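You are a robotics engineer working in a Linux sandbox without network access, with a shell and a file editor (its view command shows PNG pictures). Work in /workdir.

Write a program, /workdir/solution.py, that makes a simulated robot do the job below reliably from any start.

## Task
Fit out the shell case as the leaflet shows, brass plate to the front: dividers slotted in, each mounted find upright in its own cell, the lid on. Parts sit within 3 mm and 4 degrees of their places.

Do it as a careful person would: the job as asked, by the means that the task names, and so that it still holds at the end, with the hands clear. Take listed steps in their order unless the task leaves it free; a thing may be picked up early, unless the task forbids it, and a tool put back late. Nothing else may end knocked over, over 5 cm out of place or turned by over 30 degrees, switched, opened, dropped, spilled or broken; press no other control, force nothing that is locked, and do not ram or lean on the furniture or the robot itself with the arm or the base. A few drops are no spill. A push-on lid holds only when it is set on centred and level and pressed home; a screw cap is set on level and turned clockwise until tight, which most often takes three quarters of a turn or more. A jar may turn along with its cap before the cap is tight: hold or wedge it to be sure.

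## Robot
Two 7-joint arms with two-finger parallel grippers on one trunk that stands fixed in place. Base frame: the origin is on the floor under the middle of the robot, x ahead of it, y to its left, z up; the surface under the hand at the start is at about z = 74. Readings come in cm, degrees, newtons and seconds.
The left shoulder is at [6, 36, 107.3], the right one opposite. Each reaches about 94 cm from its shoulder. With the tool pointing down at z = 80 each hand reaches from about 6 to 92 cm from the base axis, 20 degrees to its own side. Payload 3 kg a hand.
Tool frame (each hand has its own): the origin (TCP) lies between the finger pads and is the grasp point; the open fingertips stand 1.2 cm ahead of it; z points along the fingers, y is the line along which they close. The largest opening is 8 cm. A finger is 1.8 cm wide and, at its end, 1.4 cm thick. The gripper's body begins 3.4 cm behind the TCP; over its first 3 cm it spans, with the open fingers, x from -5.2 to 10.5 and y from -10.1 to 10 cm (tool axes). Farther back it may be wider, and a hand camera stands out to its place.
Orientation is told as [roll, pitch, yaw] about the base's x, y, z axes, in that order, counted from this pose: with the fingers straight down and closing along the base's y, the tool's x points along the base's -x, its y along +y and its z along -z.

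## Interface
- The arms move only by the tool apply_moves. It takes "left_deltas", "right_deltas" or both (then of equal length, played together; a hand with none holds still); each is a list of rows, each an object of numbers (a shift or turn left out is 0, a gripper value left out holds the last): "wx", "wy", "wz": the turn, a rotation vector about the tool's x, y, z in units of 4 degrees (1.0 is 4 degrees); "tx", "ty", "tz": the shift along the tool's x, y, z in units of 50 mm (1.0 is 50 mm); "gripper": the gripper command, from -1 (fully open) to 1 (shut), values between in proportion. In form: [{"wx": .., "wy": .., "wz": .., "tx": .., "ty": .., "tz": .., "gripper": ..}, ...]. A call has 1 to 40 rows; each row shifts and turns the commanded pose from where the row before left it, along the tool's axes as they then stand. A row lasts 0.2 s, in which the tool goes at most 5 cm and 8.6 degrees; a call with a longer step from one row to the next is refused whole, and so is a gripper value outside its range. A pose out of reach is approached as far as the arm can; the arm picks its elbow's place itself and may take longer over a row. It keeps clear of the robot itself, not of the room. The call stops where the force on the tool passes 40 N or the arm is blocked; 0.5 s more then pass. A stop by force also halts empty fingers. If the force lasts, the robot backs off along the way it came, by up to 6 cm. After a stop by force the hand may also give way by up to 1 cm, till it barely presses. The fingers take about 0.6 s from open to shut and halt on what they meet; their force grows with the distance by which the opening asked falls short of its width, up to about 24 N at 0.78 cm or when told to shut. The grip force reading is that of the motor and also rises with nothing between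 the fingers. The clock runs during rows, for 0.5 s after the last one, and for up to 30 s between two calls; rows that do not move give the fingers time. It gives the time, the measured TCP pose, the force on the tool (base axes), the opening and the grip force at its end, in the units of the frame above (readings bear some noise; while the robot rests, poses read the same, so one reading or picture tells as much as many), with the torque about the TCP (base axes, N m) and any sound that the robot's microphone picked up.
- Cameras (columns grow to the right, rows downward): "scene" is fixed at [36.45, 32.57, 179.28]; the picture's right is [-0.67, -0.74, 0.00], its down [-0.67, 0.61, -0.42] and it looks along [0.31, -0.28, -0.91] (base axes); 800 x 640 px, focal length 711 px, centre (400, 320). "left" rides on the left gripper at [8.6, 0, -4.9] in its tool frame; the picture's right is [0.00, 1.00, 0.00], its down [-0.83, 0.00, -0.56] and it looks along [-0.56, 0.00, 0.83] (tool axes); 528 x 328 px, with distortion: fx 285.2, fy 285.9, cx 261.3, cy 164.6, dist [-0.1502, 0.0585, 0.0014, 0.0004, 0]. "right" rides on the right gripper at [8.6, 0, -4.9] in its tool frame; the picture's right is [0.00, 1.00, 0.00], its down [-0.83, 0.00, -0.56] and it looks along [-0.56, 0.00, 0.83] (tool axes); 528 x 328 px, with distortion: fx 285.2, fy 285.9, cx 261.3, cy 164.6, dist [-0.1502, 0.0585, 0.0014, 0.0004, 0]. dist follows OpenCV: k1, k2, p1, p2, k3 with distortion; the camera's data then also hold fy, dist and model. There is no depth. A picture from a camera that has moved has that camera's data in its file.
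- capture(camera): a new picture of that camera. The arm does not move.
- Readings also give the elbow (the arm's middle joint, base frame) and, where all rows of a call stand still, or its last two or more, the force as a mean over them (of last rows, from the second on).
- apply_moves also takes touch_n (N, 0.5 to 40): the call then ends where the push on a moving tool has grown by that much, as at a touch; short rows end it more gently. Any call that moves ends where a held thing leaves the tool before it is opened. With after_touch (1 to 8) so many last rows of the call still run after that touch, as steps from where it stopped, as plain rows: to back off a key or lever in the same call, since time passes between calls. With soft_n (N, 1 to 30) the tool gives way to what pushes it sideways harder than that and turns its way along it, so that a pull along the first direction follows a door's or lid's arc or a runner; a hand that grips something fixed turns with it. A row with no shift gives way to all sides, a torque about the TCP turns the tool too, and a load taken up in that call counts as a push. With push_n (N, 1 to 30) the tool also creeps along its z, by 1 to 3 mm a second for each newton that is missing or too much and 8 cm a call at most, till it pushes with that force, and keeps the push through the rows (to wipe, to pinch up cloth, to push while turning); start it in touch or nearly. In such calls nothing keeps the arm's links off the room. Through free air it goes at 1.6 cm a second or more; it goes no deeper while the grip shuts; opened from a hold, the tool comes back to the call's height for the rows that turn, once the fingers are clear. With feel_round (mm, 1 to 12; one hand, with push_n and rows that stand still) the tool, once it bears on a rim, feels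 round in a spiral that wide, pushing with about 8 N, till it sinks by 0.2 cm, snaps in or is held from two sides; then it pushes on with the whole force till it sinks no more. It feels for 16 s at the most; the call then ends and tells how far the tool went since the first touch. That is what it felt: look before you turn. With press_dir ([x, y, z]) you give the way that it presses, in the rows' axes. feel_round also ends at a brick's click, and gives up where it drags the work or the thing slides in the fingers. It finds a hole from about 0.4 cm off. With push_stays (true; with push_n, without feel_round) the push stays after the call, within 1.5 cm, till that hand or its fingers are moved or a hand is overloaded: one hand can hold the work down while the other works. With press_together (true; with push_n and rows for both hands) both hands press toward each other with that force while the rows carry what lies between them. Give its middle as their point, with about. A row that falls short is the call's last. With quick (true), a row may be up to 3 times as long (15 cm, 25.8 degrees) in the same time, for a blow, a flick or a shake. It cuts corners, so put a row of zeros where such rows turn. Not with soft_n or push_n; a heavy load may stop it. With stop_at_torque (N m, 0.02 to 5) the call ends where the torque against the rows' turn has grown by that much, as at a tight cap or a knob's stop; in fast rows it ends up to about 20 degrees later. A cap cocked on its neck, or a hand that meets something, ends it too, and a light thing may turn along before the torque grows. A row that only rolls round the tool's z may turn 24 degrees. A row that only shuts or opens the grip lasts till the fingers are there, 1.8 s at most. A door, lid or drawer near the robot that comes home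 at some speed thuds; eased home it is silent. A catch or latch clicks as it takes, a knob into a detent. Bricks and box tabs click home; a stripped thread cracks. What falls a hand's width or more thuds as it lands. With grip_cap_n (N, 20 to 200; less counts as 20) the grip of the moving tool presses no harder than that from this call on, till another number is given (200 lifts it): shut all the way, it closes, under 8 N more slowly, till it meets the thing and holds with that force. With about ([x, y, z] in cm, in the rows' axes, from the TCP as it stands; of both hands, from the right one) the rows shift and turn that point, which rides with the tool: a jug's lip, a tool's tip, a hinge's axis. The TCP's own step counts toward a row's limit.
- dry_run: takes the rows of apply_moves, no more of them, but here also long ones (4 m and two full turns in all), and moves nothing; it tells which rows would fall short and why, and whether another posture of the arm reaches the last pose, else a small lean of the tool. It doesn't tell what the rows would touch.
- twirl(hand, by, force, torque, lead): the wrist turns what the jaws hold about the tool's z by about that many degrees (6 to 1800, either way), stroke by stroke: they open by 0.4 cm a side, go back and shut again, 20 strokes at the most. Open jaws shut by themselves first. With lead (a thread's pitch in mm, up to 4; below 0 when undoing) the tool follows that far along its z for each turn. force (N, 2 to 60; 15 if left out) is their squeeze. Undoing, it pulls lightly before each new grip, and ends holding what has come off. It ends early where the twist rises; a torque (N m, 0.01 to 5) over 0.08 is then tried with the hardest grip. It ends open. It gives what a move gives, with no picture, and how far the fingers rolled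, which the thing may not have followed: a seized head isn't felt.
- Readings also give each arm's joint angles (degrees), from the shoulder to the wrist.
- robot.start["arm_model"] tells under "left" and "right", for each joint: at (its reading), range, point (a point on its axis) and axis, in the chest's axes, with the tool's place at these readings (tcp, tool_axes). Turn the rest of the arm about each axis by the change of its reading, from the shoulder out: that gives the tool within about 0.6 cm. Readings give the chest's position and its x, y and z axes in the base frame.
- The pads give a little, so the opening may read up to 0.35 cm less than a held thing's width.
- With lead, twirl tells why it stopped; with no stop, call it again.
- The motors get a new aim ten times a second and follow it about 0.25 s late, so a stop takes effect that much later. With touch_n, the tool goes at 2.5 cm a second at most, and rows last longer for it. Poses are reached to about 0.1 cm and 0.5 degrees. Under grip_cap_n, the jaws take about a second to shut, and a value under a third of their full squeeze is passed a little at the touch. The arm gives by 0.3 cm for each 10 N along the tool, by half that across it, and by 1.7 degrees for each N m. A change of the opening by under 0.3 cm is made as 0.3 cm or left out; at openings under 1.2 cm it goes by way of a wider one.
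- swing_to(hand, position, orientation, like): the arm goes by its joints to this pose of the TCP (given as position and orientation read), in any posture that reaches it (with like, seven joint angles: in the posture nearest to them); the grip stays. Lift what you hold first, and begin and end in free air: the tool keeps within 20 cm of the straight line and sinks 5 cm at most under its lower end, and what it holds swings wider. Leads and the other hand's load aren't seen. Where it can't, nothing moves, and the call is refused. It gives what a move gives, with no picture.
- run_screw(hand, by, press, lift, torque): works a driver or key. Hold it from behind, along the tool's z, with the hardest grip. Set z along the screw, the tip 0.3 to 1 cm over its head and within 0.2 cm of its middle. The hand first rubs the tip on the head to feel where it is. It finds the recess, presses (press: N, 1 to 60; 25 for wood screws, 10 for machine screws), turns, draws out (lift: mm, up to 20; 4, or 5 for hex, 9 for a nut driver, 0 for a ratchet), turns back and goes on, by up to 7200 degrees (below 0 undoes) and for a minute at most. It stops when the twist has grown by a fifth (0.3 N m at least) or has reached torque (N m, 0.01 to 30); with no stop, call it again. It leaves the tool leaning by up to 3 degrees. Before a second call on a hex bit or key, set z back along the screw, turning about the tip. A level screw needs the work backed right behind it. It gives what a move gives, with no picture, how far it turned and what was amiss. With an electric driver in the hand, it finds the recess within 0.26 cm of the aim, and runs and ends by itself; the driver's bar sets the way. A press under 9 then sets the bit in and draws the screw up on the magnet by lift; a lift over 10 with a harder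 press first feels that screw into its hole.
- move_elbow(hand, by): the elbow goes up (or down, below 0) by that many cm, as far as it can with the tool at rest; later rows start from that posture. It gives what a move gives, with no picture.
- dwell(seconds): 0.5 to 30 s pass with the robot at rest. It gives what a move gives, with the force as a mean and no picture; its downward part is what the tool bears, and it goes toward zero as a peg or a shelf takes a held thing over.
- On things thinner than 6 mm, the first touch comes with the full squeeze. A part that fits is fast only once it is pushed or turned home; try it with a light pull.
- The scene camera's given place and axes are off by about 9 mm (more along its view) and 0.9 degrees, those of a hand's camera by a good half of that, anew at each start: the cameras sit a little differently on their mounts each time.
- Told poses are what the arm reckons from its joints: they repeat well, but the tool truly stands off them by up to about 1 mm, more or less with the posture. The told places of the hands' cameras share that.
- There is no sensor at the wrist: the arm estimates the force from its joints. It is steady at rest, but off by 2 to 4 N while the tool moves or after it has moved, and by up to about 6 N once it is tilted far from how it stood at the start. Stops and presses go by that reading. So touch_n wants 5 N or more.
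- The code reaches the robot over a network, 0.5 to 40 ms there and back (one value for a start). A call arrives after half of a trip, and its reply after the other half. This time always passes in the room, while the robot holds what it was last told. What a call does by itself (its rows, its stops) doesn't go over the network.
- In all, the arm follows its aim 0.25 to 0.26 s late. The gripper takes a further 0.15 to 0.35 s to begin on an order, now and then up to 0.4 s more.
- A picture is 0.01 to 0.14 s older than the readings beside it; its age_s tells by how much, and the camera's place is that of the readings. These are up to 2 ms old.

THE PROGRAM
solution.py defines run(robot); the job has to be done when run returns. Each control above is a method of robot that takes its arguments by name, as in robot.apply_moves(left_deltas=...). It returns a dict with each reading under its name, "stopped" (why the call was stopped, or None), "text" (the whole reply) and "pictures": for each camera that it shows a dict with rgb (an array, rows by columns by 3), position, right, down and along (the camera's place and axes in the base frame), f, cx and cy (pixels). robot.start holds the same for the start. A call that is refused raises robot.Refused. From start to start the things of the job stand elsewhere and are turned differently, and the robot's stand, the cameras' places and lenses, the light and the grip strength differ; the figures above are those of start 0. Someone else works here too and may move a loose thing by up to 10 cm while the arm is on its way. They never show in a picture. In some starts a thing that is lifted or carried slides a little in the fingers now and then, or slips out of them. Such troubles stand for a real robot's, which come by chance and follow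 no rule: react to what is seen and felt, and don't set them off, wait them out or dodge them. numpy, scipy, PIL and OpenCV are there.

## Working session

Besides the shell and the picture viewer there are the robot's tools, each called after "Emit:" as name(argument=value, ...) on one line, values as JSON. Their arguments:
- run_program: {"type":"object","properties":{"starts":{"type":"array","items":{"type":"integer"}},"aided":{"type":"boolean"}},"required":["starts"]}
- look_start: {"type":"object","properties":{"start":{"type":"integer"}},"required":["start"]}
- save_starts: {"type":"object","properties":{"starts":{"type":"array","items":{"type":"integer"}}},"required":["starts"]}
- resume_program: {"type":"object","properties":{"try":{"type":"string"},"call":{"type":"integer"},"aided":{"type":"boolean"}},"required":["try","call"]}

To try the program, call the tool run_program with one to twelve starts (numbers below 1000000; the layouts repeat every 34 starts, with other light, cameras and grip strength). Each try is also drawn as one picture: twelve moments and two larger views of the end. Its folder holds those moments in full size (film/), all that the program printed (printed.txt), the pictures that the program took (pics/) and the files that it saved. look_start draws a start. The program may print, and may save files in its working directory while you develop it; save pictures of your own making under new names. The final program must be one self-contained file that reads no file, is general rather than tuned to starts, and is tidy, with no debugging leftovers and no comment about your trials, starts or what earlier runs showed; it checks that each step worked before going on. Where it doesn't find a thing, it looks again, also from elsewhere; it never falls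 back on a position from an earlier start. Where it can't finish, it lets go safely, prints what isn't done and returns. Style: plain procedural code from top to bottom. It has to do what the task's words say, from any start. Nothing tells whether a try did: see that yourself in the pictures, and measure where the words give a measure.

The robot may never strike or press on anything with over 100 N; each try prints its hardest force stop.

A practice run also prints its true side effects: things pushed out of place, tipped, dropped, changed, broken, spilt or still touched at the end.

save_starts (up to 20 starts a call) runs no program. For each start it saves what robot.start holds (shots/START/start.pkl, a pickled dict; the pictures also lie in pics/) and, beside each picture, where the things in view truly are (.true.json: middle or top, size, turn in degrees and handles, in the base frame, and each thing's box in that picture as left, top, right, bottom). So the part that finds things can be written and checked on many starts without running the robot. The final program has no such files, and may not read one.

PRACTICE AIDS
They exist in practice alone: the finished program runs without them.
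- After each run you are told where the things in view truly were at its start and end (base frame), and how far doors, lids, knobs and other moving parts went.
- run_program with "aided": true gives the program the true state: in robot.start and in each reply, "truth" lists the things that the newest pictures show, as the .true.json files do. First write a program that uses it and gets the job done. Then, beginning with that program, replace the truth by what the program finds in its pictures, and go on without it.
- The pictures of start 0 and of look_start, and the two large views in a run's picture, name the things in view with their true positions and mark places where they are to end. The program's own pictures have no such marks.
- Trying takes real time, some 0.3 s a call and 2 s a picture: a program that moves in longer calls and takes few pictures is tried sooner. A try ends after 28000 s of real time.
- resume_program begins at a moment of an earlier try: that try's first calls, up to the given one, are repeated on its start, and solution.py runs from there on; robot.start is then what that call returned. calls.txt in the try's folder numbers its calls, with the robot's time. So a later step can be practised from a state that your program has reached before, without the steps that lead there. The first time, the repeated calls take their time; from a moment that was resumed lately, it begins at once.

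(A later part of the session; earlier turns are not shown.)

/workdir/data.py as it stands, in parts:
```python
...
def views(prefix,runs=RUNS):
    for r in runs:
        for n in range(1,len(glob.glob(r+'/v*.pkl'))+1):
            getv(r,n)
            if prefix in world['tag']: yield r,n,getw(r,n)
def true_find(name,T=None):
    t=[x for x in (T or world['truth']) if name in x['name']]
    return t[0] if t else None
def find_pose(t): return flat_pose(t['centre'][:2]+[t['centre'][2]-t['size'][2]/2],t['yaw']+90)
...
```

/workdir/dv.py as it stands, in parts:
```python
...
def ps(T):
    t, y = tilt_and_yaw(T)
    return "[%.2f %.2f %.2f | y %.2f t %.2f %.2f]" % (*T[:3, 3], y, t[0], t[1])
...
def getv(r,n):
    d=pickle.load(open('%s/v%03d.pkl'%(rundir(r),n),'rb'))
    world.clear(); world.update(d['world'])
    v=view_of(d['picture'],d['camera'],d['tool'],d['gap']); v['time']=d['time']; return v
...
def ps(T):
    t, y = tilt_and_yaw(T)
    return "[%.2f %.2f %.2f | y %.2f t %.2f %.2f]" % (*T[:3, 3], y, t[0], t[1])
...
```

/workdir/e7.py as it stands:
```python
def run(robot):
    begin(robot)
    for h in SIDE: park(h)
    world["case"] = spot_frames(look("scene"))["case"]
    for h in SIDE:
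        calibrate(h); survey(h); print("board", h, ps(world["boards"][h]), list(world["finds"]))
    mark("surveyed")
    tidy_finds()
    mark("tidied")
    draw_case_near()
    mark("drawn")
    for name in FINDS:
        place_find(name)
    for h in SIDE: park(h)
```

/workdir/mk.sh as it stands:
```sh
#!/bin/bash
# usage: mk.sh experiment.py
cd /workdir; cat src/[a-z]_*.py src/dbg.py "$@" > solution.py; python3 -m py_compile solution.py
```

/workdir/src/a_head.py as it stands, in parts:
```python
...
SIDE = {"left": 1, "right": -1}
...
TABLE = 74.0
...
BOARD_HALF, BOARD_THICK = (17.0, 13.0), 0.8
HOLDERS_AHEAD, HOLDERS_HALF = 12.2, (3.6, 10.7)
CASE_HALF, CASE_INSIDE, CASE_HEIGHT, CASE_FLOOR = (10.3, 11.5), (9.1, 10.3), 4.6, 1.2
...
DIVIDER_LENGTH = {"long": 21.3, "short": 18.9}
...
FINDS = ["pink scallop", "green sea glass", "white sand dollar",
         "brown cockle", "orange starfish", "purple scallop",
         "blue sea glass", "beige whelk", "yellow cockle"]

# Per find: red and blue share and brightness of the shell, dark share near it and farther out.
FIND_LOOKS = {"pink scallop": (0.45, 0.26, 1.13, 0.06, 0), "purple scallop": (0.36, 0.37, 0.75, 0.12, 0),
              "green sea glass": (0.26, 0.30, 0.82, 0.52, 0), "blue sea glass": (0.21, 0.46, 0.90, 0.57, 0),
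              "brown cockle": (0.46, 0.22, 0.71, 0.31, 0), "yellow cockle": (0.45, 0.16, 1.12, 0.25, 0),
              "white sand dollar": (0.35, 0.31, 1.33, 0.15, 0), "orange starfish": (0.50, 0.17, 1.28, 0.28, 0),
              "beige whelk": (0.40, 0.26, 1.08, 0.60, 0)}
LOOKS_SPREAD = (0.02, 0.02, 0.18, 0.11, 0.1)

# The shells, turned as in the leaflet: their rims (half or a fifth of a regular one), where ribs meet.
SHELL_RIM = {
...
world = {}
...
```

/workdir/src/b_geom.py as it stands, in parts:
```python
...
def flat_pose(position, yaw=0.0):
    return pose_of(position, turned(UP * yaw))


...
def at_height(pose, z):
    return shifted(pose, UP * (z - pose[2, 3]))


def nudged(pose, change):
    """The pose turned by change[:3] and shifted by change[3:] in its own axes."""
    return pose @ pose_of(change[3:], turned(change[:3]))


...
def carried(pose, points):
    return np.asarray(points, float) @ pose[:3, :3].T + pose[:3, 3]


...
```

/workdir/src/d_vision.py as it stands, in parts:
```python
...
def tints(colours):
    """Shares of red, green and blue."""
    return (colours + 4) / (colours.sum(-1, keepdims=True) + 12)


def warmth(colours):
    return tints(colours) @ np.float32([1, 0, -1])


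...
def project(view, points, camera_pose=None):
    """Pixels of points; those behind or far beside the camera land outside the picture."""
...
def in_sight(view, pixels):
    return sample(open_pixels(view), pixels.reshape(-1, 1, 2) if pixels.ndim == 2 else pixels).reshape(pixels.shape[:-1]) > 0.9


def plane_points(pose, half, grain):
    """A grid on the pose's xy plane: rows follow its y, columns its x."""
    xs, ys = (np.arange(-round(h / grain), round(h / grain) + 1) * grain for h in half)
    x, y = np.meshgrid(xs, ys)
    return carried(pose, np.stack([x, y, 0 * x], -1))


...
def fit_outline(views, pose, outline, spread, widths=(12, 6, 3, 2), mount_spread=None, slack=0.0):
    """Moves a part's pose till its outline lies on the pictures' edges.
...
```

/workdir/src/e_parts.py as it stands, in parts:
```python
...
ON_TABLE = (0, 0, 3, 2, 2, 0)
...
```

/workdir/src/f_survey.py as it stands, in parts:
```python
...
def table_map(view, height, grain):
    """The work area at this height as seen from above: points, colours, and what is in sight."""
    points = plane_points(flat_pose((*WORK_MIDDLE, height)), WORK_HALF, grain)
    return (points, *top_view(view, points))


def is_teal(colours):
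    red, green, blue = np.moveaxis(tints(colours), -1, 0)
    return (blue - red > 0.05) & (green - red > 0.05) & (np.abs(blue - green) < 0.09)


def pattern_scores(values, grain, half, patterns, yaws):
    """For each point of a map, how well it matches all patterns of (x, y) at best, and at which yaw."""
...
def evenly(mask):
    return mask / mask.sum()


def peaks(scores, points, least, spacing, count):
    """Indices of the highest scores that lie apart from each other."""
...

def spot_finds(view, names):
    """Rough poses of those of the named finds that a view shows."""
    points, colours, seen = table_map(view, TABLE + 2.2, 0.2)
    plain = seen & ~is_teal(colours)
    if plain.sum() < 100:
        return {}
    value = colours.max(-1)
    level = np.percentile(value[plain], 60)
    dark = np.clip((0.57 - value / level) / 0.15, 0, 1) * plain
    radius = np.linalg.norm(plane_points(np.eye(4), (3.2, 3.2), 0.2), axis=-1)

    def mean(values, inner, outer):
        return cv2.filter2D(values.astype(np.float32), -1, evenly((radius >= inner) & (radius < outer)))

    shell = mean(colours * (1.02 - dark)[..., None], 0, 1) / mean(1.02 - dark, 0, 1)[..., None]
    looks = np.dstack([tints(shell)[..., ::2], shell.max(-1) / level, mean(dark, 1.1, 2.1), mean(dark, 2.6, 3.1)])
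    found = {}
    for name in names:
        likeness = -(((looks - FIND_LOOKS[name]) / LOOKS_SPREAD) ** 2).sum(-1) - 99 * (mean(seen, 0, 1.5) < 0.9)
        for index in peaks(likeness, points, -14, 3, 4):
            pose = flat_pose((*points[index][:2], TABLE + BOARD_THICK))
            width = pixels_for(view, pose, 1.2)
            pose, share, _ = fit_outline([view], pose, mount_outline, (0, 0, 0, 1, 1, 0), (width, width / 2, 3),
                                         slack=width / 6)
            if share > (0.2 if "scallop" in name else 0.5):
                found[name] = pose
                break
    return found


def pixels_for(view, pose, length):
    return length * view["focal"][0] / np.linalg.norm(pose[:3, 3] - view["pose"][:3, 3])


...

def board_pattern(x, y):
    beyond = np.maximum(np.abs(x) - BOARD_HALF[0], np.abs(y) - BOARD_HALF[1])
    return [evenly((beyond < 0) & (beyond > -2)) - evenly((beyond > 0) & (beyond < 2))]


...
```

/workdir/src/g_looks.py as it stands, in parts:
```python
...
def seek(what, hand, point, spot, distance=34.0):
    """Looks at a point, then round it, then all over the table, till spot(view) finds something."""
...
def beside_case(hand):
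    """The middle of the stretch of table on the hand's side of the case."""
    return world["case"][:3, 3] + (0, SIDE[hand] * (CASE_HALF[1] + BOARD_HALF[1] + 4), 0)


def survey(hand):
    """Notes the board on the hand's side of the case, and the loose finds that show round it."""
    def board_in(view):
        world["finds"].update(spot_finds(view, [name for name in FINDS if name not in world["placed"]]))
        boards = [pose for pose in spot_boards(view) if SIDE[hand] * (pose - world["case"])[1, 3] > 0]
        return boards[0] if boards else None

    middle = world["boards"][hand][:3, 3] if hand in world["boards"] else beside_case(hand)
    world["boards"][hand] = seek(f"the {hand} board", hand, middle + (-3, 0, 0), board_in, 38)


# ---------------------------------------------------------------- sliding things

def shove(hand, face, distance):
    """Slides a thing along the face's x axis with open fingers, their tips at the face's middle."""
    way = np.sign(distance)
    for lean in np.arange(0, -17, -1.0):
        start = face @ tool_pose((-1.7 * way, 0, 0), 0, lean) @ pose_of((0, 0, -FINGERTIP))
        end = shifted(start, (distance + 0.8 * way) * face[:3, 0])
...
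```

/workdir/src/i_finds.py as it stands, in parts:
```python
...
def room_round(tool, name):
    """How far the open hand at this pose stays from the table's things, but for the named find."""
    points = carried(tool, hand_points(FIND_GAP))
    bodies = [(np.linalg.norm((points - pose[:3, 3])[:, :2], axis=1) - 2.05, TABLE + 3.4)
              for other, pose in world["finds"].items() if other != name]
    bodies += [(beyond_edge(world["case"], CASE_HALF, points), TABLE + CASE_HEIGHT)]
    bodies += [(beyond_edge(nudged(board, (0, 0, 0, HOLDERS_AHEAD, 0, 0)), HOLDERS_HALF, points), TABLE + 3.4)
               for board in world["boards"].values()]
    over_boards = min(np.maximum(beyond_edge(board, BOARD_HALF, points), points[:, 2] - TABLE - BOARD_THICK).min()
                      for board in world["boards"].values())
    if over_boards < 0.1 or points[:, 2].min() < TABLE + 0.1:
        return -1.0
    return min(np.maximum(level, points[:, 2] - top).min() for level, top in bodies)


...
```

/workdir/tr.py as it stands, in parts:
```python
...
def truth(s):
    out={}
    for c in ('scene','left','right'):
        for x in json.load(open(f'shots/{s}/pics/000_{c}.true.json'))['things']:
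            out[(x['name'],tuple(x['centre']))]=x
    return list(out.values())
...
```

```bash
cd /workdir && wc -l src/*.py; python3 dv.py 12 1 2 8 9 10 11; cat > t15.py <<'E'
from dv import *
for n in (8,9,10,11):
    view=getv(12,n)
    points, colours, seen = table_map(view, TABLE + BOARD_THICK, 0.4)
    pale = np.clip((0.21 - warmth(colours)) / 0.03, -1, 1) * (seen & (warmth(colours) > 0.1))
    scores, yaws = pattern_scores(pale, 0.4, 25, board_pattern, np.arange(-90, 90, 2.0))
    for index in peaks(scores, points, 0.3, 20, 2):
        pose=flat_pose((*points[index][:2], TABLE), yaws[index]); f=fit_outline([view], pose, board_outline, ON_TABLE)
        print(n,scores[index],ps(pose),ps(f[0]),f[1])
E
python3 t15.py
```

```text
   86 src/a_head.py
   85 src/b_geom.py
  126 src/c_motion.py
  175 src/d_vision.py
   43 src/dbg.py
  158 src/e_parts.py
  138 src/f_survey.py
  149 src/g_looks.py
  217 src/i_finds.py
 1177 total
8 0.550184428691864 [72.00 41.60 74.00 | y -82.00 t 0.00 0.00] [69.90 42.72 74.00 | y -83.75 t 0.00 0.00] 0.34868421052631576
8 0.3575536906719208 [75.20 4.40 74.00 | y -90.00 t 0.00 0.00] [76.43 3.77 74.00 | y -90.31 t 0.00 0.00] 0.7058823529411765
9 0.44958963990211487 [71.20 38.00 74.00 | y 6.00 t 0.00 0.00] [71.32 37.86 74.00 | y 6.16 t 0.00 0.00] 0.6102941176470589
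9 0.3021923899650574 [61.60 61.60 74.00 | y 6.00 t 0.00 0.00] [62.65 62.39 74.00 | y 5.83 t 0.00 0.00] 0.07352941176470588
10 0.5012943744659424 [71.60 38.00 74.00 | y 6.00 t 0.00 0.00] [71.28 37.89 74.00 | y 6.13 t 0.00 0.00] 0.9159663865546218
10 0.36105453968048096 [77.60 4.40 74.00 | y 88.00 t 0.00 0.00] [76.57 3.87 74.00 | y 90.40 t 0.00 0.00] 0.5555555555555556
11 0.5206160545349121 [71.60 38.00 74.00 | y 6.00 t 0.00 0.00] [70.91 37.78 74.00 | y 6.14 t 0.00 0.00] 0.7920792079207921
11 0.3298236131668091 [94.00 40.00 74.00 | y 6.00 t 0.00 0.00] [94.60 40.36 74.00 | y 6.28 t 0.00 0.00] 0.3917525773195876
```

View /workdir/v/a.png

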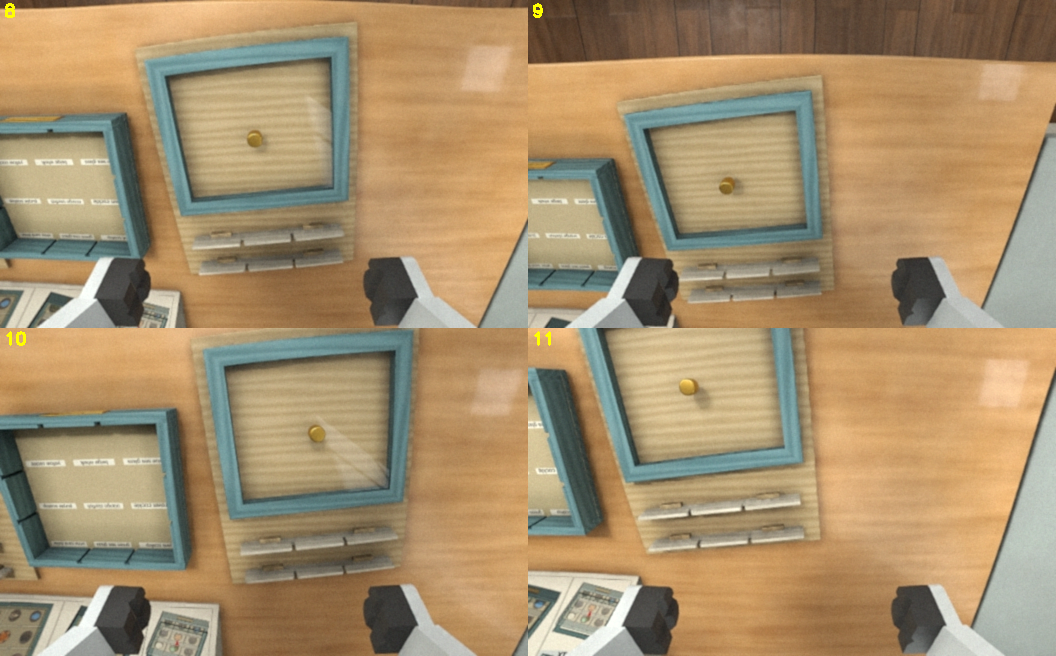

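```bash
cd /workdir && python3 - <<'E'
s=open('src/f_survey.py').read()
s=s[:s.index('def board_pattern')].rstrip()+"\n\n"
open('src/f_survey.py','w').write(s)
s=open('src/g_looks.py').read()
a=s.index('def survey'); b=s.index('# ---------------------------------------------------------------- sliding')
s=s[:a]+'''def survey(hand):
    """Notes the board on the hand's side of the case, and the loose finds that show round it."""
    def board_in(view):
        world["finds"].update(spot_finds(view, [name for name in FINDS if name not in world["placed"]]))
        guesses = [at_height(nudged(pose, (0, 0, 0, -ahead, 0, 0)), TABLE) for kind in DIVIDER_LENGTH
                   for pose in spot_dividers(view, kind) for ahead in HOLDERS_AHEAD]
        guesses += [world["boards"][hand]] if hand in world["boards"] else []
        fits = [fit_outline([view], pose, board_outline, (0, 0, 1, 1, 1, 0), (8, 4, 2)) for pose in guesses
                if SIDE[hand] * (pose - world["case"])[1, 3] > 0]
        pose, share, _ = max(fits + [(None, 0.35, None)], key=lambda fit: fit[1])
        print("   board", view["n"], [round(f[1], 2) for f in fits])
        return pose

    middle = world["boards"][hand][:3, 3] if hand in world["boards"] else beside_case(hand)
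    world["boards"][hand] = seek(f"the {hand} board", hand, middle + (-1, 0, 0), board_in, 38)


'''+s[b:]
open('src/g_looks.py','w').write(s)
s=open('src/a_head.py').read()
s=s.replace("HOLDERS_AHEAD, HOLDERS_HALF = 12.2, (3.6, 10.7)","HOLDERS_AHEAD, HOLDER_HALF = (9.8, 14.6), (1.2, 10.7)")
open('src/a_head.py','w').write(s)
s=open('src/i_finds.py').read()
s=s.replace('''(0, 0, 0, HOLDERS_AHEAD, 0, 0)), HOLDERS_HALF, points), TABLE + 3.4)
               for board in world["boards"].values()]''','''(0, 0, 0, ahead, 0, 0)), HOLDER_HALF, points), TABLE + 3.4)
               for board in world["boards"].values() for ahead in HOLDERS_AHEAD]''')
open('src/i_finds.py','w').write(s)
E
./mk.sh e7.py
```

```text
(no output)
```

Emit:
run_program(starts=[0], aided=true)

```text
start 0: the program crashed; ended at 125 s after 73 calls; force stops 0; side effects: none; picture: runs/013_start0/film.png
truly, at the start (base frame, cm): long divider middle [81.1, 39.0, 76.1], turned -84.0 degrees; short divider middle [82.6, -18.5, 76.1], turned -90.0 degrees; long divider middle [85.9, 39.5, 76.1], turned -84.0 degrees; short divider middle [87.4, -18.5, 76.1], turned -90.0 degrees; mounted pink scallop middle [68.3, -26.3, 75.8], turned -90.0 degrees; mounted green sea glass middle [55.1, -14.5, 75.4], turned -27.0 degrees; mounted white sand dollar middle [77.3, -16.6, 75.7], turned 2.0 degrees; mounted brown cockle middle [56.9, -30.8, 75.9], turned 47.0 degrees; mounted orange starfish middle [76.7, -10.0, 75.8], turned -107.0 degrees; mounted purple scallop middle [60.4, -21.1, 75.8], turned -44.0 degrees; mounted blue sea glass middle [75.2, -24.9, 75.6], turned -112.0 degrees; mounted beige whelk middle [68.3, -10.7, 76.1], turned -44.0 degrees; mounted yellow cockle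 middle [68.3, -18.5, 75.9], turned -113.0 degrees; glazed case lid middle [66.2, 37.4, 76.5], turned -84.0 degrees; mounted shell board middle [72.8, -18.5, 74.8], turned -90.0 degrees; shell case middle [73.8, 9.5, 76.3], turned -90.0 degrees
truly, at the end (base frame, cm): long divider middle [81.1, 39.0, 76.1], turned -84.0 degrees; short divider middle [82.6, -18.5, 76.1], turned -90.0 degrees; long divider middle [85.9, 39.5, 76.1], turned -84.0 degrees; short divider middle [87.4, -18.5, 76.1], turned -90.0 degrees; mounted pink scallop middle [64.6, -17.7, 76.7], turned 5.0 degrees; mounted green sea glass middle [55.1, -14.5, 75.4], turned -27.0 degrees; mounted white sand dollar middle [77.3, -16.6, 75.7], turned 2.0 degrees; mounted brown cockle middle [56.9, -30.8, 75.9], turned 47.0 degrees; mounted orange starfish middle [76.7, -10.0, 75.8], turned -107.0 degrees; mounted purple scallop middle [60.2, -21.1, 75.8], turned -45.0 degrees; mounted beige whelk middle [68.3, -10.7, 76.1], turned -44.0 degrees; mounted yellow cockle middle [68.3, -18.5, 75.9], turned -113.0 degrees; glazed case lid middle [66.2, 37.4, 76.5], turned -84.0 degrees; mounted shell board middle [72.8, -18.5, 74.8], turned -90.0 degrees; shell case middle [65.2, 9.5, 76.3], turned -90.0 degrees; case lid board middle [71.4, 38.0, 74.8], turned -84.0 degrees
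8 [np.float64(0.97), np.float64(0.94), np.float64(0.45), np.float64(0.97)]
board left [71.30 37.86 74.00 | y 6.10 t 0.00 0.00] ['green sea glass', 'brown cockle', 'purple scallop']
calibrate right 0.99 [-0.08 -0.04 -0.   -0.16  0.23 -0.24] [73.76 9.45 74.00 | y 0.15 t 0.00 0.00]
   board 15 [np.float64(0.79), np.float64(0.91), np.float64(0.53), np.float64(0.79)]
board right [67.81 -18.59 74.00 | y 0.18 t 0.00 0.00] ['green sea glass', 'brown cockle', 'purple scallop', 'pink scallop', 'white sand dollar', 'orange starfish', 'blue sea glass', 'beige whelk', 'yellow cockle']
MARK surveyed call 32 t=52
   measure brown cockle 16 [56.85 -30.87 74.82 | y 137.60 t 0.00 0.00] 0.98 off -0.8
      T mounted brown cockle [56.9, -30.8, 75.9] 137.0 0
MARK tidied call 34 t=60
   shoved left t=79 [56.96 9.39 78.53 | y 0.00 t -0.10 0.00] F [5.0, 0.1, 2.8] gap 7.0 0.1  
case drawn [65.10 9.46 74.00 | y -0.00 t 0.00 0.00] {'case': np.float64(8.621823343118578), 'left': 0, 'right': 0}
MARK drawn call 46 t=84
   measure pink scallop 19 [68.22 -26.35 74.83 | y -0.16 t 0.00 0.00] 0.94 off -5.2
      T mounted pink scallop [68.3, -26.3, 75.8] 0.0 0
relay pink scallop right [61.31 -19.61 74.80 | y -0.16 t 0.00 0.00]
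   hover 20 [0.09 0.05 0.00 | y 0.00 t 0.00 0.00] 0.54
      T mounted pink scallop [68.3, -26.3, 75.8] 0.0 0
   gripped right t=99 [68.31 -26.35 76.56 | y -0.30 t 0.00 0.10] F [1.4, -0.8, 3.0] gap 4.0 23.9  
   view 21
      T mounted pink scallop [68.3, -26.3, 75.8] 0.0 0
   set down right t=105 [61.53 -19.52 77.95 | y -0.20 t -0.20 -0.10] F [1.0, 0.1, 5.0] gap 4.0 24.2 stopped in row 3 (right hand): the force on the tool changed 
   measure pink scallop 25 [53.24 -12.52 74.80 | y -104.66 t 0.00 0.00] 0.09 off -2.4
      T mounted pink scallop [64.6, -17.7, 76.7] 95.0 95
   measure pink scallop 27 [53.28 -12.33 74.80 | y -112.28 t 0.00 0.00] 0.06 off -2.5
      T mounted pink scallop [64.6, -17.7, 76.7] 95.0 95
Traceback (most recent call last):
  File "solution.py", line 1182, in run
    place_find(name)
    ~~~~~~~~~~^^^^^^
  File "solution.py", line 1108, in place_find
    pose = locate_find(name)
  File "solution.py", line 963, in locate_find
    raise Trouble(f"the {name} cannot be made out")
<run_path>.Trouble: the pink scallop cannot be made out
```

```bash
cd /workdir && cat > t15.py <<'E'
from dv import *
for n in (8,15,16,19,22,23,24,25):
    v=getv(13,n); T=world['truth']
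    f=spot_finds(v,FINDS)
    print(n,{k.split()[0]:p[:2,3].round(1).tolist() for k,p in f.items()})
E
python3 t15.py; python3 dv.py 13 0.8 3 15 16 19 20 21 22
```

```text
8 {'green': [82.0, 20.1], 'brown': [83.5, 21.1], 'purple': [71.8, 46.7]}
15 {'pink': [68.3, -26.4], 'green': [55.2, -14.7], 'white': [77.3, -16.6], 'brown': [56.9, -30.9], 'orange': [76.6, -10.1], 'purple': [60.4, -21.2], 'blue': [75.1, -25.0], 'beige': [68.2, -10.8], 'yellow': [68.2, -18.6]}
16 {'brown': [56.9, -30.9], 'purple': [60.3, -21.1]}
19 {'pink': [68.2, -26.4], 'orange': [68.2, -18.6], 'purple': [74.3, -25.7], 'blue': [75.1, -25.0], 'yellow': [68.2, -18.6]}
22 {'pink': [66.6, -29.6], 'brown': [57.3, -31.1], 'orange': [68.2, -18.5], 'purple': [60.5, -21.2], 'beige': [68.2, -10.7], 'yellow': [68.2, -18.5]}
23 {'orange': [68.2, -18.6], 'purple': [76.3, -18.1]}
24 {'pink': [53.7, -12.0], 'green': [55.1, -14.7], 'white': [77.3, -16.6], 'brown': [56.8, -30.9], 'orange': [68.3, -18.6], 'purple': [60.2, -21.2], 'blue': [75.2, -25.0], 'beige': [68.2, -10.8], 'yellow': [68.2, -18.6]}
25 {'pink': [53.3, -12.2], 'green': [55.1, -14.5], 'purple': [59.7, -20.3]}
```

View /workdir/v/a.png

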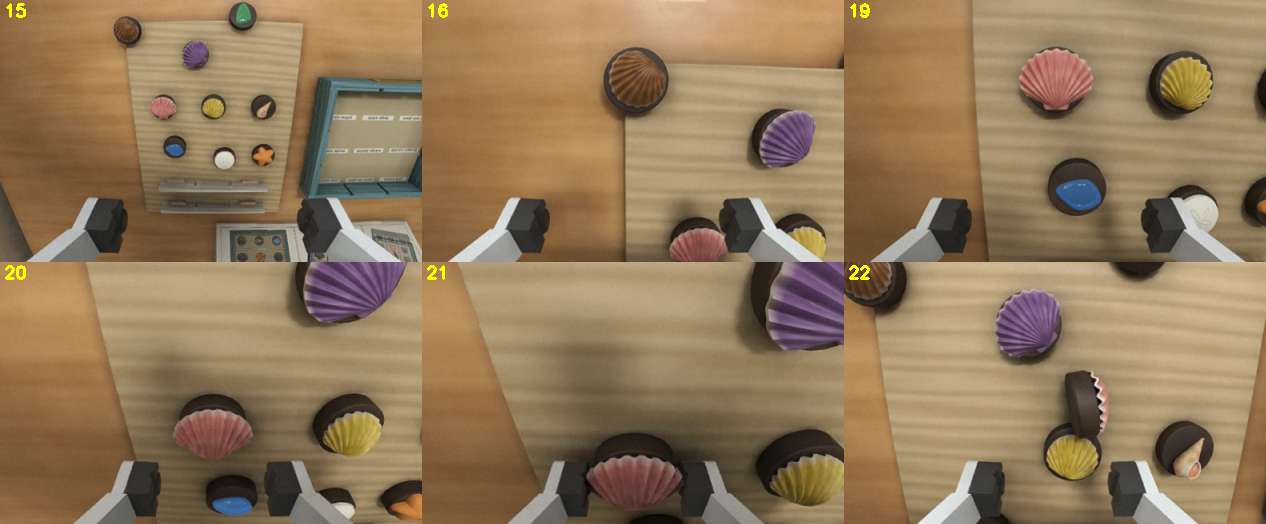

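```bash
cd /workdir && python3 - <<'E'
s=open('src/f_survey.py').read()
a=s.index('def spot_finds'); b=s.index('def pixels_for')
s=s[:a]+'''def spot_finds(view):
    """Rough poses of the finds that a view shows, by name."""
    points, colours, seen = table_map(view, TABLE + 2.2, 0.2)
    plain = seen & ~is_teal(colours)
    if plain.sum() < 100:
        return {}
    value = colours.max(-1)
    level = np.percentile(value[plain], 60)
    dark = np.clip((0.57 - value / level) / 0.15, 0, 1) * plain
    radius = np.linalg.norm(plane_points(np.eye(4), (3.2, 3.2), 0.2), axis=-1)

    def mean(values, inner, outer):
        return cv2.filter2D(values.astype(np.float32), -1, evenly((radius >= inner) & (radius < outer)))

    shell = mean(colours * (1.02 - dark)[..., None], 0, 1) / mean(1.02 - dark, 0, 1)[..., None]
    looks = np.dstack([tints(shell)[..., ::2], shell.max(-1) / level, mean(dark, 1.1, 2.1), mean(dark, 2.6, 3.1)])
    likeness = np.dstack([-(((looks - FIND_LOOKS[name]) / LOOKS_SPREAD) ** 2).sum(-1) for name in FINDS])
    likeness[mean(seen, 0, 1.7) < 0.95] = -99
    found = []
    for index in peaks(likeness.max(-1), points, -14, 3, 16):
        pose = flat_pose((*points[index][:2], TABLE + BOARD_THICK))
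        width = pixels_for(view, pose, 1.2)
        pose, share, _ = fit_outline([view], pose, mount_outline, (0, 0, 0, 1, 1, 0), (width, width / 2, 3), slack=width / 6)
        scores = likeness[np.linalg.norm((points - pose[:3, 3])[..., :2], axis=-1) < 0.35].max(0, initial=-99)
        name = FINDS[scores.argmax()]
        view.setdefault("dbg", []).append((name, pose, share, scores.max(), np.sort(scores)[-2]))
        if scores.max() > -14 and share > (0.2 if "scallop" in name else 0.5):
            found.append((scores.max(), name, pose))
    return {name: pose for _, name, pose in sorted(found, key=lambda each: each[0])}


'''+s[b:]
open('src/f_survey.py','w').write(s)
E
cat > t16.py <<'E'
from data import *
import collections
def allviews():
    for r,n,v in views(''):
        if v['camera']!='scene' and world['tag']!='cal':
            T={t['name']:t for t in world['T0']}; T.update({t['name']:t for t in world['truth']}); yield r[-7:],n,v,list(T.values())
    for n in range(8,22):
        v=getv(13,n)
        if n==15: T0=world['truth']
        if n==8: T0=__import__('tr').truth(0)
        yield '13',n,v,T0
good=[];bad=[];miss=0
for r,n,v,T in allviews():
    f=spot_finds(v)
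    for name,pose,share,sc,sec in v.get('dbg',[]):
        t=true_find(name,T)
        ok=t is not None and np.linalg.norm(np.array(t['centre'][:2])-pose[:2,3])<1.3
        acc=name in f and f[name] is pose
        if t is None and acc: print('?',r,n,name,ps(pose)); continue
        if ok: good.append((name,share,sc,sec,acc))
        elif acc: print('FALSE',r,n,name,ps(pose),'%.2f %.1f %.1f'%(share,sc,sec),t['centre'])
    for name in FINDS:
        t=true_find(name,T)
        if t and name not in f:
            P=find_pose(t); px=project(v,carried(P,[(x,y,1.4) for x in(-2,2) for y in (-2,2)]))
            e=v['pose'][:3,3]-P[:3,3]
            if in_sight(v,px).all() and np.hypot(e[0],e[1])<e[2]*1.2: print('miss',r,n,name,t['tilt'],[(a,'%.2f %.1f'%(c,d)) for a,b,c,d,_ in v.get('dbg',[]) if np.linalg.norm(b[:2,3]-P[:2,3])<2])
for name in FINDS:
    g=np.array([x[1:] for x in good if x[0]==name]); print(name,len(g),np.percentile(g[:,0],(0,5,50)),np.percentile(g[:,1],(0,5,50)),np.percentile(g[:,1]-g[:,2],(0,5,50)))
E
time python3 t16.py
```

```text
FALSE start16 8 pink scallop [53.79 -28.38 74.80 | y 0.00 t 0.00 0.00] 0.25 -3.3 -16.9 [65.2, -30.8, 75.8]
FALSE start16 9 pink scallop [53.83 -32.17 74.80 | y 0.00 t 0.00 0.00] 0.23 -3.3 -13.3 [65.2, -30.8, 75.8]
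FALSE start16 10 pink scallop [59.08 -8.62 74.80 | y 0.00 t 0.00 0.00] 0.24 -3.6 -13.9 [65.2, -30.8, 75.8]
FALSE start16 10 purple scallop [65.77 -1.62 74.80 | y 0.00 t 0.00 0.00] 0.27 -10.2 -15.8 [54.8, -25.1, 75.6]
FALSE start16 12 pink scallop [70.01 -18.75 74.80 | y 0.00 t 0.00 0.00] 0.27 -8.8 -14.1 [65.2, -30.8, 75.8]
FALSE start16 13 pink scallop [78.91 -38.22 74.80 | y 0.00 t 0.00 0.00] 0.23 -6.4 -9.5 [65.2, -30.8, 75.8]
FALSE start16 14 pink scallop [75.59 -21.02 74.80 | y 0.00 t 0.00 0.00] 0.33 -8.7 -13.3 [65.2, -30.8, 75.8]
FALSE start16 15 pink scallop [88.97 -14.80 74.80 | y 0.00 t 0.00 0.00] 0.21 -5.9 -13.3 [65.2, -30.8, 75.8]
FALSE start16 16 pink scallop [80.49 -26.61 74.80 | y 0.00 t 0.00 0.00] 0.29 -9.0 -18.7 [65.2, -30.8, 75.8]
FALSE start16 18 pink scallop [53.16 -23.17 74.80 | y 0.00 t 0.00 0.00] 0.31 -3.9 -9.7 [65.2, -30.8, 75.8]
FALSE start16 19 pink scallop [76.77 -36.26 74.80 | y 0.00 t 0.00 0.00] 0.21 -4.7 -12.4 [65.2, -30.8, 75.8]
FALSE start16 20 pink scallop [88.89 -14.18 74.80 | y 0.00 t 0.00 0.00] 0.25 -3.9 -12.8 [65.2, -30.8, 75.8]
FALSE start16 21 pink scallop [89.27 -30.95 74.80 | y 0.00 t 0.00 0.00] 0.25 -3.5 -12.2 [65.2, -30.8, 75.8]
FALSE start16 22 pink scallop [93.64 -16.34 74.80 | y 0.00 t 0.00 0.00] 0.31 -7.9 -9.4 [65.2, -30.8, 75.8]
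FALSE start16 23 pink scallop [99.60 -18.80 74.80 | y 0.00 t 0.00 0.00] 0.23 -5.9 -7.4 [65.2, -30.8, 75.8]
FALSE start16 29 pink scallop [85.68 60.93 74.80 | y 0.00 t 0.00 0.00] 0.22 -2.9 -17.3 [65.2, -30.8, 75.8]
FALSE start16 30 pink scallop [84.38 21.41 74.80 | y 0.00 t 0.00 0.00] 0.38 -3.6 -17.3 [65.2, -30.8, 75.8]
FALSE start16 30 purple scallop [76.00 37.04 74.80 | y 0.00 t 0.00 0.00] 0.52 -9.1 -19.3 [54.8, -25.1, 75.6]
FALSE start16 31 pink scallop [94.80 14.97 74.80 | y 0.00 t 0.00 0.00] 0.23 -7.9 -8.0 [65.2, -30.8, 75.8]
FALSE start16 33 white sand dollar [97.96 27.67 74.80 | y 0.00 t 0.00 0.00] 0.56 -1.5 -18.0 [78.0, -24.1, 75.7]
FALSE start16 33 pink scallop [93.66 26.27 74.80 | y 0.00 t 0.00 0.00] 0.21 -4.0 -11.2 [65.2, -30.8, 75.8]
FALSE _start1 8 pink scallop [58.46 -17.97 74.80 | y 0.00 t 0.00 0.00] 0.23 -4.1 -14.4 [72.0, -32.4, 75.8]
FALSE _start1 8 purple scallop [67.65 -18.15 74.80 | y 0.00 t 0.00 0.00] 0.44 -5.0 -26.7 [68.1, -19.6, 75.8]
FALSE _start1 10 pink scallop [68.39 -9.67 74.80 | y 0.00 t 0.00 0.00] 0.25 -4.5 -7.8 [72.0, -32.4, 75.8]
FALSE _start1 12 pink scallop [81.63 -14.03 74.80 | y 0.00 t 0.00 0.00] 0.38 -7.4 -19.0 [72.0, -32.4, 75.8]
FALSE _start1 13 pink scallop [68.87 -23.38 74.80 | y 0.00 t 0.00 0.00] 0.42 -7.9 -12.7 [72.0, -32.4, 75.8]
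FALSE _start1 14 pink scallop [86.72 -14.12 74.80 | y 0.00 t 0.00 0.00] 0.31 -6.9 -18.4 [72.0, -32.4, 75.8]
FALSE _start1 16 pink scallop [71.59 -30.74 74.80 | y 0.00 t 0.00 0.00] 0.40 -2.0 -11.8 [72.0, -32.4, 75.8]
FALSE _start1 17 purple scallop [69.35 -20.27 74.80 | y 0.00 t 0.00 0.00] 0.42 -4.9 -15.6 [68.1, -19.6, 75.8]
FALSE _start1 18 pink scallop [59.81 -24.23 74.80 | y 0.00 t 0.00 0.00] 0.21 -3.9 -15.0 [72.0, -32.4, 75.8]
FALSE _start1 20 purple scallop [98.83 -5.96 74.80 | y 0.00 t 0.00 0.00] 0.46 -8.9 -11.5 [68.1, -19.6, 75.8]
FALSE _start1 20 pink scallop [91.59 -0.80 74.80 | y 0.00 t 0.00 0.00] 0.33 -3.1 -15.1 [72.0, -32.4, 75.8]
FALSE _start1 21 pink scallop [86.73 -13.83 74.80 | y 0.00 t 0.00 0.00] 0.33 -3.8 -16.3 [72.0, -32.4, 75.8]
FALSE _start1 22 orange starfish [80.12 -21.72 74.80 | y 0.00 t 0.00 0.00] 0.58 -3.6 -5.7 [79.3, -19.5, 75.8]
FALSE _start1 23 pink scallop [83.74 -25.02 74.80 | y 0.00 t 0.00 0.00] 0.31 -7.8 -15.9 [72.0, -32.4, 75.8]
FALSE _start1 30 pink scallop [70.11 32.29 74.80 | y 0.00 t 0.00 0.00] 0.21 -5.9 -9.2 [72.0, -32.4, 75.8]
FALSE _start1 30 purple scallop [76.80 41.48 74.80 | y 0.00 t 0.00 0.00] 0.27 -8.1 -12.0 [68.1, -19.6, 75.8]
FALSE _start1 32 pink scallop [92.08 26.02 74.80 | y 0.00 t 0.00 0.00] 0.25 -5.9 -9.8 [72.0, -32.4, 75.8]
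FALSE _start1 33 pink scallop [93.29 42.73 74.80 | y 0.00 t 0.00 0.00] 0.31 -3.6 -12.1 [72.0, -32.4, 75.8]
FALSE _start1 34 pink scallop [92.08 25.87 74.80 | y 0.00 t 0.00 0.00] 0.28 -5.9 -11.6 [72.0, -32.4, 75.8]
FALSE _start8 8 pink scallop [64.51 -29.57 74.80 | y 0.00 t 0.00 0.00] 0.52 -1.4 -10.4 [66.2, -29.5, 75.8]
FALSE _start8 10 pink scallop [54.00 -33.31 74.80 | y 0.00 t 0.00 0.00] 0.34 -3.3 -15.0 [66.2, -29.5, 75.8]
FALSE _start8 11 pink scallop [71.59 -15.93 74.80 | y 0.00 t 0.00 0.00] 0.31 -8.2 -17.9 [66.2, -29.5, 75.8]
FALSE _start8 14 pink scallop [78.57 -13.85 74.80 | y 0.00 t 0.00 0.00] 0.21 -7.8 -17.7 [66.2, -29.5, 75.8]
FALSE _start8 16 pink scallop [89.30 -31.75 74.80 | y 0.00 t 0.00 0.00] 0.26 -5.4 -15.3 [66.2, -29.5, 75.8]
FALSE _start8 17 brown cockle [68.27 -25.53 74.80 | y 0.00 t 0.00 0.00] 0.72 -4.1 -12.0 [55.9, -31.3, 75.9]
FALSE _start8 18 pink scallop [50.70 -19.94 74.80 | y 0.00 t 0.00 0.00] 0.23 -2.8 -9.4 [66.2, -29.5, 75.8]
FALSE _start8 20 pink scallop [89.05 -14.27 74.80 | y 0.00 t 0.00 0.00] 0.27 -3.4 -15.9 [66.2, -29.5, 75.8]
FALSE _start8 21 pink scallop [89.10 -13.94 74.80 | y 0.00 t 0.00 0.00] 0.25 -3.5 -12.8 [66.2, -29.5, 75.8]
FALSE _start8 21 white sand dollar [82.80 -15.42 74.80 | y 0.00 t 0.00 0.00] 0.54 -4.9 -18.2 [75.8, -23.5, 75.7]
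FALSE _start8 22 pink scallop [80.01 -28.34 74.80 | y 0.00 t 0.00 0.00] 0.23 -8.0 -20.3 [66.2, -29.5, 75.8]
FALSE _start8 29 pink scallop [78.97 60.66 74.80 | y 0.00 t 0.00 0.00] 0.21 -3.0 -15.1 [66.2, -29.5, 75.8]
FALSE _start8 30 pink scallop [66.23 34.53 74.80 | y 0.00 t 0.00 0.00] 0.48 -5.8 -8.8 [66.2, -29.5, 75.8]
FALSE _start8 30 white sand dollar [88.72 28.13 74.80 | y 0.00 t 0.00 0.00] 0.60 -4.6 -16.6 [75.8, -23.5, 75.7]
FALSE _start8 30 purple scallop [74.18 41.82 74.80 | y 0.00 t 0.00 0.00] 0.50 -8.3 -17.6 [56.8, -24.7, 75.8]
FALSE _start8 31 pink scallop [79.88 48.11 74.80 | y 0.00 t 0.00 0.00] 0.29 -3.0 -15.4 [66.2, -29.5, 75.8]
FALSE _start8 32 brown cockle [83.88 16.10 74.80 | y 0.00 t 0.00 0.00] 0.51 -4.5 -15.8 [55.9, -31.3, 75.9]
FALSE _start8 32 pink scallop [87.17 47.77 74.80 | y 0.00 t 0.00 0.00] 0.21 -2.9 -18.3 [66.2, -29.5, 75.8]
FALSE _start8 33 white sand dollar [99.57 22.86 74.80 | y 0.00 t 0.00 0.00] 0.53 -3.4 -15.2 [75.8, -23.5, 75.7]
FALSE _start8 33 pink scallop [89.93 31.14 74.80 | y 0.00 t 0.00 0.00] 0.33 -4.5 -6.5 [66.2, -29.5, 75.8]
FALSE _start8 34 pink scallop [88.65 38.72 74.80 | y 0.00 t 0.00 0.00] 0.31 -5.5 -10.0 [66.2, -29.5, 75.8]
FALSE start64 8 pink scallop [56.40 -16.78 74.80 | y 0.00 t 0.00 0.00] 0.29 -8.2 -14.0 [68.3, -21.3, 75.8]
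FALSE start64 9 pink scallop [61.32 8.00 74.80 | y 0.00 t 0.00 0.00] 0.23 -5.0 -7.8 [68.3, -21.3, 75.8]
FALSE start64 10 pink scallop [59.47 -28.23 74.80 | y 0.00 t 0.00 0.00] 0.24 -3.4 -13.6 [68.3, -21.3, 75.8]
FALSE start64 12 pink scallop [66.56 -15.17 74.80 | y 0.00 t 0.00 0.00] 0.27 -8.8 -12.5 [68.3, -21.3, 75.8]
FALSE start64 15 pink scallop [82.16 -2.57 74.80 | y 0.00 t 0.00 0.00] 0.42 -7.6 -17.4 [68.3, -21.3, 75.8]
FALSE start64 19 pink scallop [77.81 -6.97 74.80 | y 0.00 t 0.00 0.00] 0.32 -5.1 -15.3 [68.3, -21.3, 75.8]
miss start64 19 white sand dollar 0 [('white sand dollar', '0.35 -1.8'), ('white sand dollar', '0.26 -2.9')]
FALSE start64 20 pink scallop [89.02 -3.94 74.80 | y 0.00 t 0.00 0.00] 0.38 -3.4 -15.5 [68.3, -21.3, 75.8]
FALSE start64 21 pink scallop [77.79 -5.46 74.80 | y 0.00 t 0.00 0.00] 0.20 -3.3 -12.2 [68.3, -21.3, 75.8]
FALSE start64 22 brown cockle [70.78 -13.46 74.80 | y 0.00 t 0.00 0.00] 0.62 -2.7 -10.0 [61.6, -25.1, 75.9]
FALSE start64 22 pink scallop [74.43 -5.46 74.80 | y 0.00 t 0.00 0.00] 0.42 -4.0 -11.9 [68.3, -21.3, 75.8]
FALSE start64 23 pink scallop [99.97 -7.86 74.80 | y 0.00 t 0.00 0.00] 0.21 -4.3 -9.8 [68.3, -21.3, 75.8]
FALSE start64 30 pink scallop [61.60 59.15 74.80 | y 0.00 t 0.00 0.00] 0.42 -3.5 -15.3 [68.3, -21.3, 75.8]
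FALSE start64 30 purple scallop [73.72 50.87 74.80 | y 0.00 t 0.00 0.00] 0.46 -7.4 -11.9 [55.0, -13.7, 75.6]
FALSE start64 31 pink scallop [72.73 56.72 74.80 | y 0.00 t 0.00 0.00] 0.22 -3.5 -14.4 [68.3, -21.3, 75.8]
FALSE start64 32 pink scallop [85.96 29.87 74.80 | y 0.00 t 0.00 0.00] 0.21 -3.8 -16.2 [68.3, -21.3, 75.8]
FALSE 13 8 brown cockle [83.45 21.08 74.80 | y 0.00 t 0.00 0.00] 0.56 -5.2 -19.2 [56.9, -30.8, 75.9]
FALSE 13 8 purple scallop [93.79 -4.14 74.80 | y 0.00 t 0.00 0.00] 0.46 -9.3 -11.6 [60.4, -21.1, 75.8]
FALSE 13 9 purple scallop [59.80 -18.82 74.80 | y 0.00 t 0.00 0.00] 0.31 -1.1 -16.5 [60.4, -21.1, 75.8]
FALSE 13 9 pink scallop [54.76 27.67 74.80 | y 0.00 t 0.00 0.00] 0.21 -3.1 -17.4 [68.3, -26.3, 75.8]
miss 13 9 white sand dollar 0 []
miss 13 9 orange starfish 0 []
FALSE 13 10 pink scallop [62.86 -2.78 74.80 | y 0.00 t 0.00 0.00] 0.21 -3.2 -12.6 [68.3, -26.3, 75.8]
FALSE 13 12 pink scallop [61.87 20.14 74.80 | y 0.00 t 0.00 0.00] 0.42 -2.9 -18.8 [68.3, -26.3, 75.8]
FALSE 13 12 purple scallop [77.85 23.24 74.80 | y 0.00 t 0.00 0.00] 0.30 -12.5 -19.5 [60.4, -21.1, 75.8]
FALSE 13 13 pink scallop [68.25 -3.85 74.80 | y 0.00 t 0.00 0.00] 0.25 -2.8 -12.3 [68.3, -26.3, 75.8]
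FALSE 13 14 pink scallop [61.27 -4.64 74.80 | y 0.00 t 0.00 0.00] 0.21 -2.7 -16.8 [68.3, -26.3, 75.8]
FALSE 13 16 pink scallop [66.79 -26.95 74.80 | y 0.00 t 0.00 0.00] 0.59 -3.9 -8.7 [68.3, -26.3, 75.8]
FALSE 13 17 pink scallop [61.68 14.25 74.80 | y 0.00 t 0.00 0.00] 0.25 -3.2 -16.6 [68.3, -26.3, 75.8]
miss 13 17 white sand dollar 0 [('white sand dollar', '0.40 -0.7')]
FALSE 13 18 pink scallop [88.79 -20.93 74.80 | y 0.00 t 0.00 0.00] 0.23 -5.6 -10.3 [68.3, -26.3, 75.8]
miss 13 18 white sand dollar 0 [('white sand dollar', '0.29 -0.5')]
FALSE 13 20 brown cockle [75.29 -12.94 74.80 | y 0.00 t 0.00 0.00] 0.54 -4.5 -11.0 [56.9, -30.8, 75.9]
FALSE 13 21 pink scallop [69.66 -18.91 74.80 | y 0.00 t 0.00 0.00] 0.51 -8.2 -10.0 [68.3, -26.3, 75.8]
pink scallop 32 [0.41 0.43 0.77] [-99.   -99.    -0.73] [ 0.    0.   10.25]
green sea glass 9 [0.75 0.82 1.  ] [-3.01 -2.07 -0.35] [19.01 23.89 37.5 ]
white sand dollar 32 [0.26 0.33 0.76] [-5.82 -3.34 -0.66] [13.06 13.72 18.59]
brown cockle 16 [0.88 0.94 1.  ] [-3.44 -2.52 -0.5 ] [ 4.86  6.4  12.44]
orange starfish 19 [0.58 0.83 0.94] [-7.19 -6.52 -0.44] [2.64 3.86 6.93]
purple scallop 16 [0.56 0.61 0.93] [-4.94 -3.67 -0.36] [18.14 18.78 21.72]
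blue sea glass 32 [0.75 0.95 1.  ] [-7.6  -4.83 -0.54] [47.18 47.54 68.9 ]
beige whelk 16 [0.58 0.71 0.95] [-6.09 -3.37 -0.24] [ 1.82  6.53 18.8 ]
yellow cockle 24 [0.85 0.87 1.  ] [-4.21 -2.65 -0.25] [0.89 6.03 7.28]
real	0m47.854s
user	0m45.775s
sys	0m1.744s
```

```bash
cd /workdir && python3 - <<'E'
s=open('src/f_survey.py').read()
s=s.replace("looks = np.dstack([tints(shell)[..., ::2], shell","looks = np.dstack([tints(shell), shell")
s=s.replace('''        view.setdefault("dbg", []).append((name, pose, share, scores.max(), np.sort(scores)[-2]))
''','''        view.setdefault("dbg", []).append((name, pose, share, scores.max(), np.sort(scores)[-2])); view["looks"] = looks, points
''')
open('src/f_survey.py','w').write(s)
s=open('src/a_head.py').read()
import re
a=s.index('# Per find: red'); b=s.index('# The shells, turned')
old={"pink scallop": (0.45, 0.26, 1.13, 0.06, 0), "purple scallop": (0.36, 0.37, 0.75, 0.12, 0),
              "green sea glass": (0.26, 0.30, 0.82, 0.52, 0), "blue sea glass": (0.21, 0.46, 0.90, 0.57, 0),
              "brown cockle": (0.46, 0.22, 0.71, 0.31, 0), "yellow cockle": (0.45, 0.16, 1.12, 0.25, 0),
              "white sand dollar": (0.35, 0.31, 1.33, 0.15, 0), "orange starfish": (0.50, 0.17, 1.28, 0.28, 0),
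              "beige whelk": (0.40, 0.26, 1.08, 0.60, 0)}
t="# Per find: the shell's red, green and blue share and brightness; the dark share near it and farther out.\nFIND_LOOKS = {\n"+"".join('    "%s": (%.3f, %.3f, %.3f, %.2f, %.2f, 0),\n'%(k,v[0],1-v[0]-v[1],v[1],v[2],v[3]) for k,v in old.items())+"}\nLOOKS_SPREAD = (0.025, 0.012, 0.025, 0.18, 0.11, 0.1)\n\n"
open('src/a_head.py','w').write(s[:a]+t+s[b:])
E
cat > t17.py <<'E'
from data import *
def allviews():
    for r,n,v in views(''):
        tag=world['tag']
        if tag.startswith('top') or 'overview' in tag or tag=='lid':
            T={t['name']:t for t in world['T0']}; T.update({t['name']:t for t in world['truth']}); yield r[-7:],n,v,list(T.values())
    for n in (8,15,16,17,18,19):
        yield '13',n,getv(13,n),__import__('tr').truth(0)
if __name__=='__main__':
  F={n:[] for n in FINDS}
  for r,n,v,T in allviews():
    spot_finds(v)
    if 'looks' not in v: continue
    looks,points=v['looks']
    for name in FINDS:
        t=true_find(name,T)
        if t:
            P=find_pose(t); px=project(v,carried(P,[(x,y,1.4) for x in(-2,2) for y in (-2,2)]))
            e=v['pose'][:3,3]-P[:3,3]
            if in_sight(v,px).all() and np.hypot(e[0],e[1])<e[2]*0.9:
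                i=np.unravel_index(np.linalg.norm((points-P[:3,3])[...,:2],axis=-1).argmin(),points.shape[:2]); F[name].append(looks[i])
  np.set_printoptions(precision=3)
  for n in FINDS: print(n,len(F[n]),np.median(F[n],0),np.std(F[n],0))
E
python3 t17.py
```

```text
pink scallop 12 [0.447 0.288 0.265 1.138 0.072 0.   ] [0.004 0.003 0.002 0.074 0.029 0.   ]
green sea glass 8 [0.257 0.444 0.299 0.752 0.495 0.   ] [0.003 0.003 0.001 0.039 0.086 0.011]
white sand dollar 16 [0.347 0.341 0.313 1.28  0.124 0.   ] [0.003 0.001 0.003 0.09  0.045 0.027]
brown cockle 11 [0.463 0.323 0.212 0.687 0.281 0.   ] [0.005 0.001 0.005 0.047 0.064 0.001]
orange starfish 17 [0.499 0.33  0.171 1.24  0.237 0.   ] [0.007 0.003 0.004 0.087 0.082 0.083]
purple scallop 11 [0.356 0.267 0.374 0.713 0.104 0.   ] [0.002 0.003 0.004 0.038 0.036 0.01 ]
blue sea glass 16 [0.207 0.331 0.461 0.897 0.541 0.   ] [0.007 0.003 0.008 0.073 0.077 0.025]
beige whelk 12 [0.399 0.338 0.261 1.004 0.579 0.   ] [0.007 0.003 0.005 0.046 0.042 0.007]
yellow cockle 17 [0.453 0.387 0.161 1.051 0.246 0.   ] [0.003 0.002 0.004 0.057 0.048 0.012]
```

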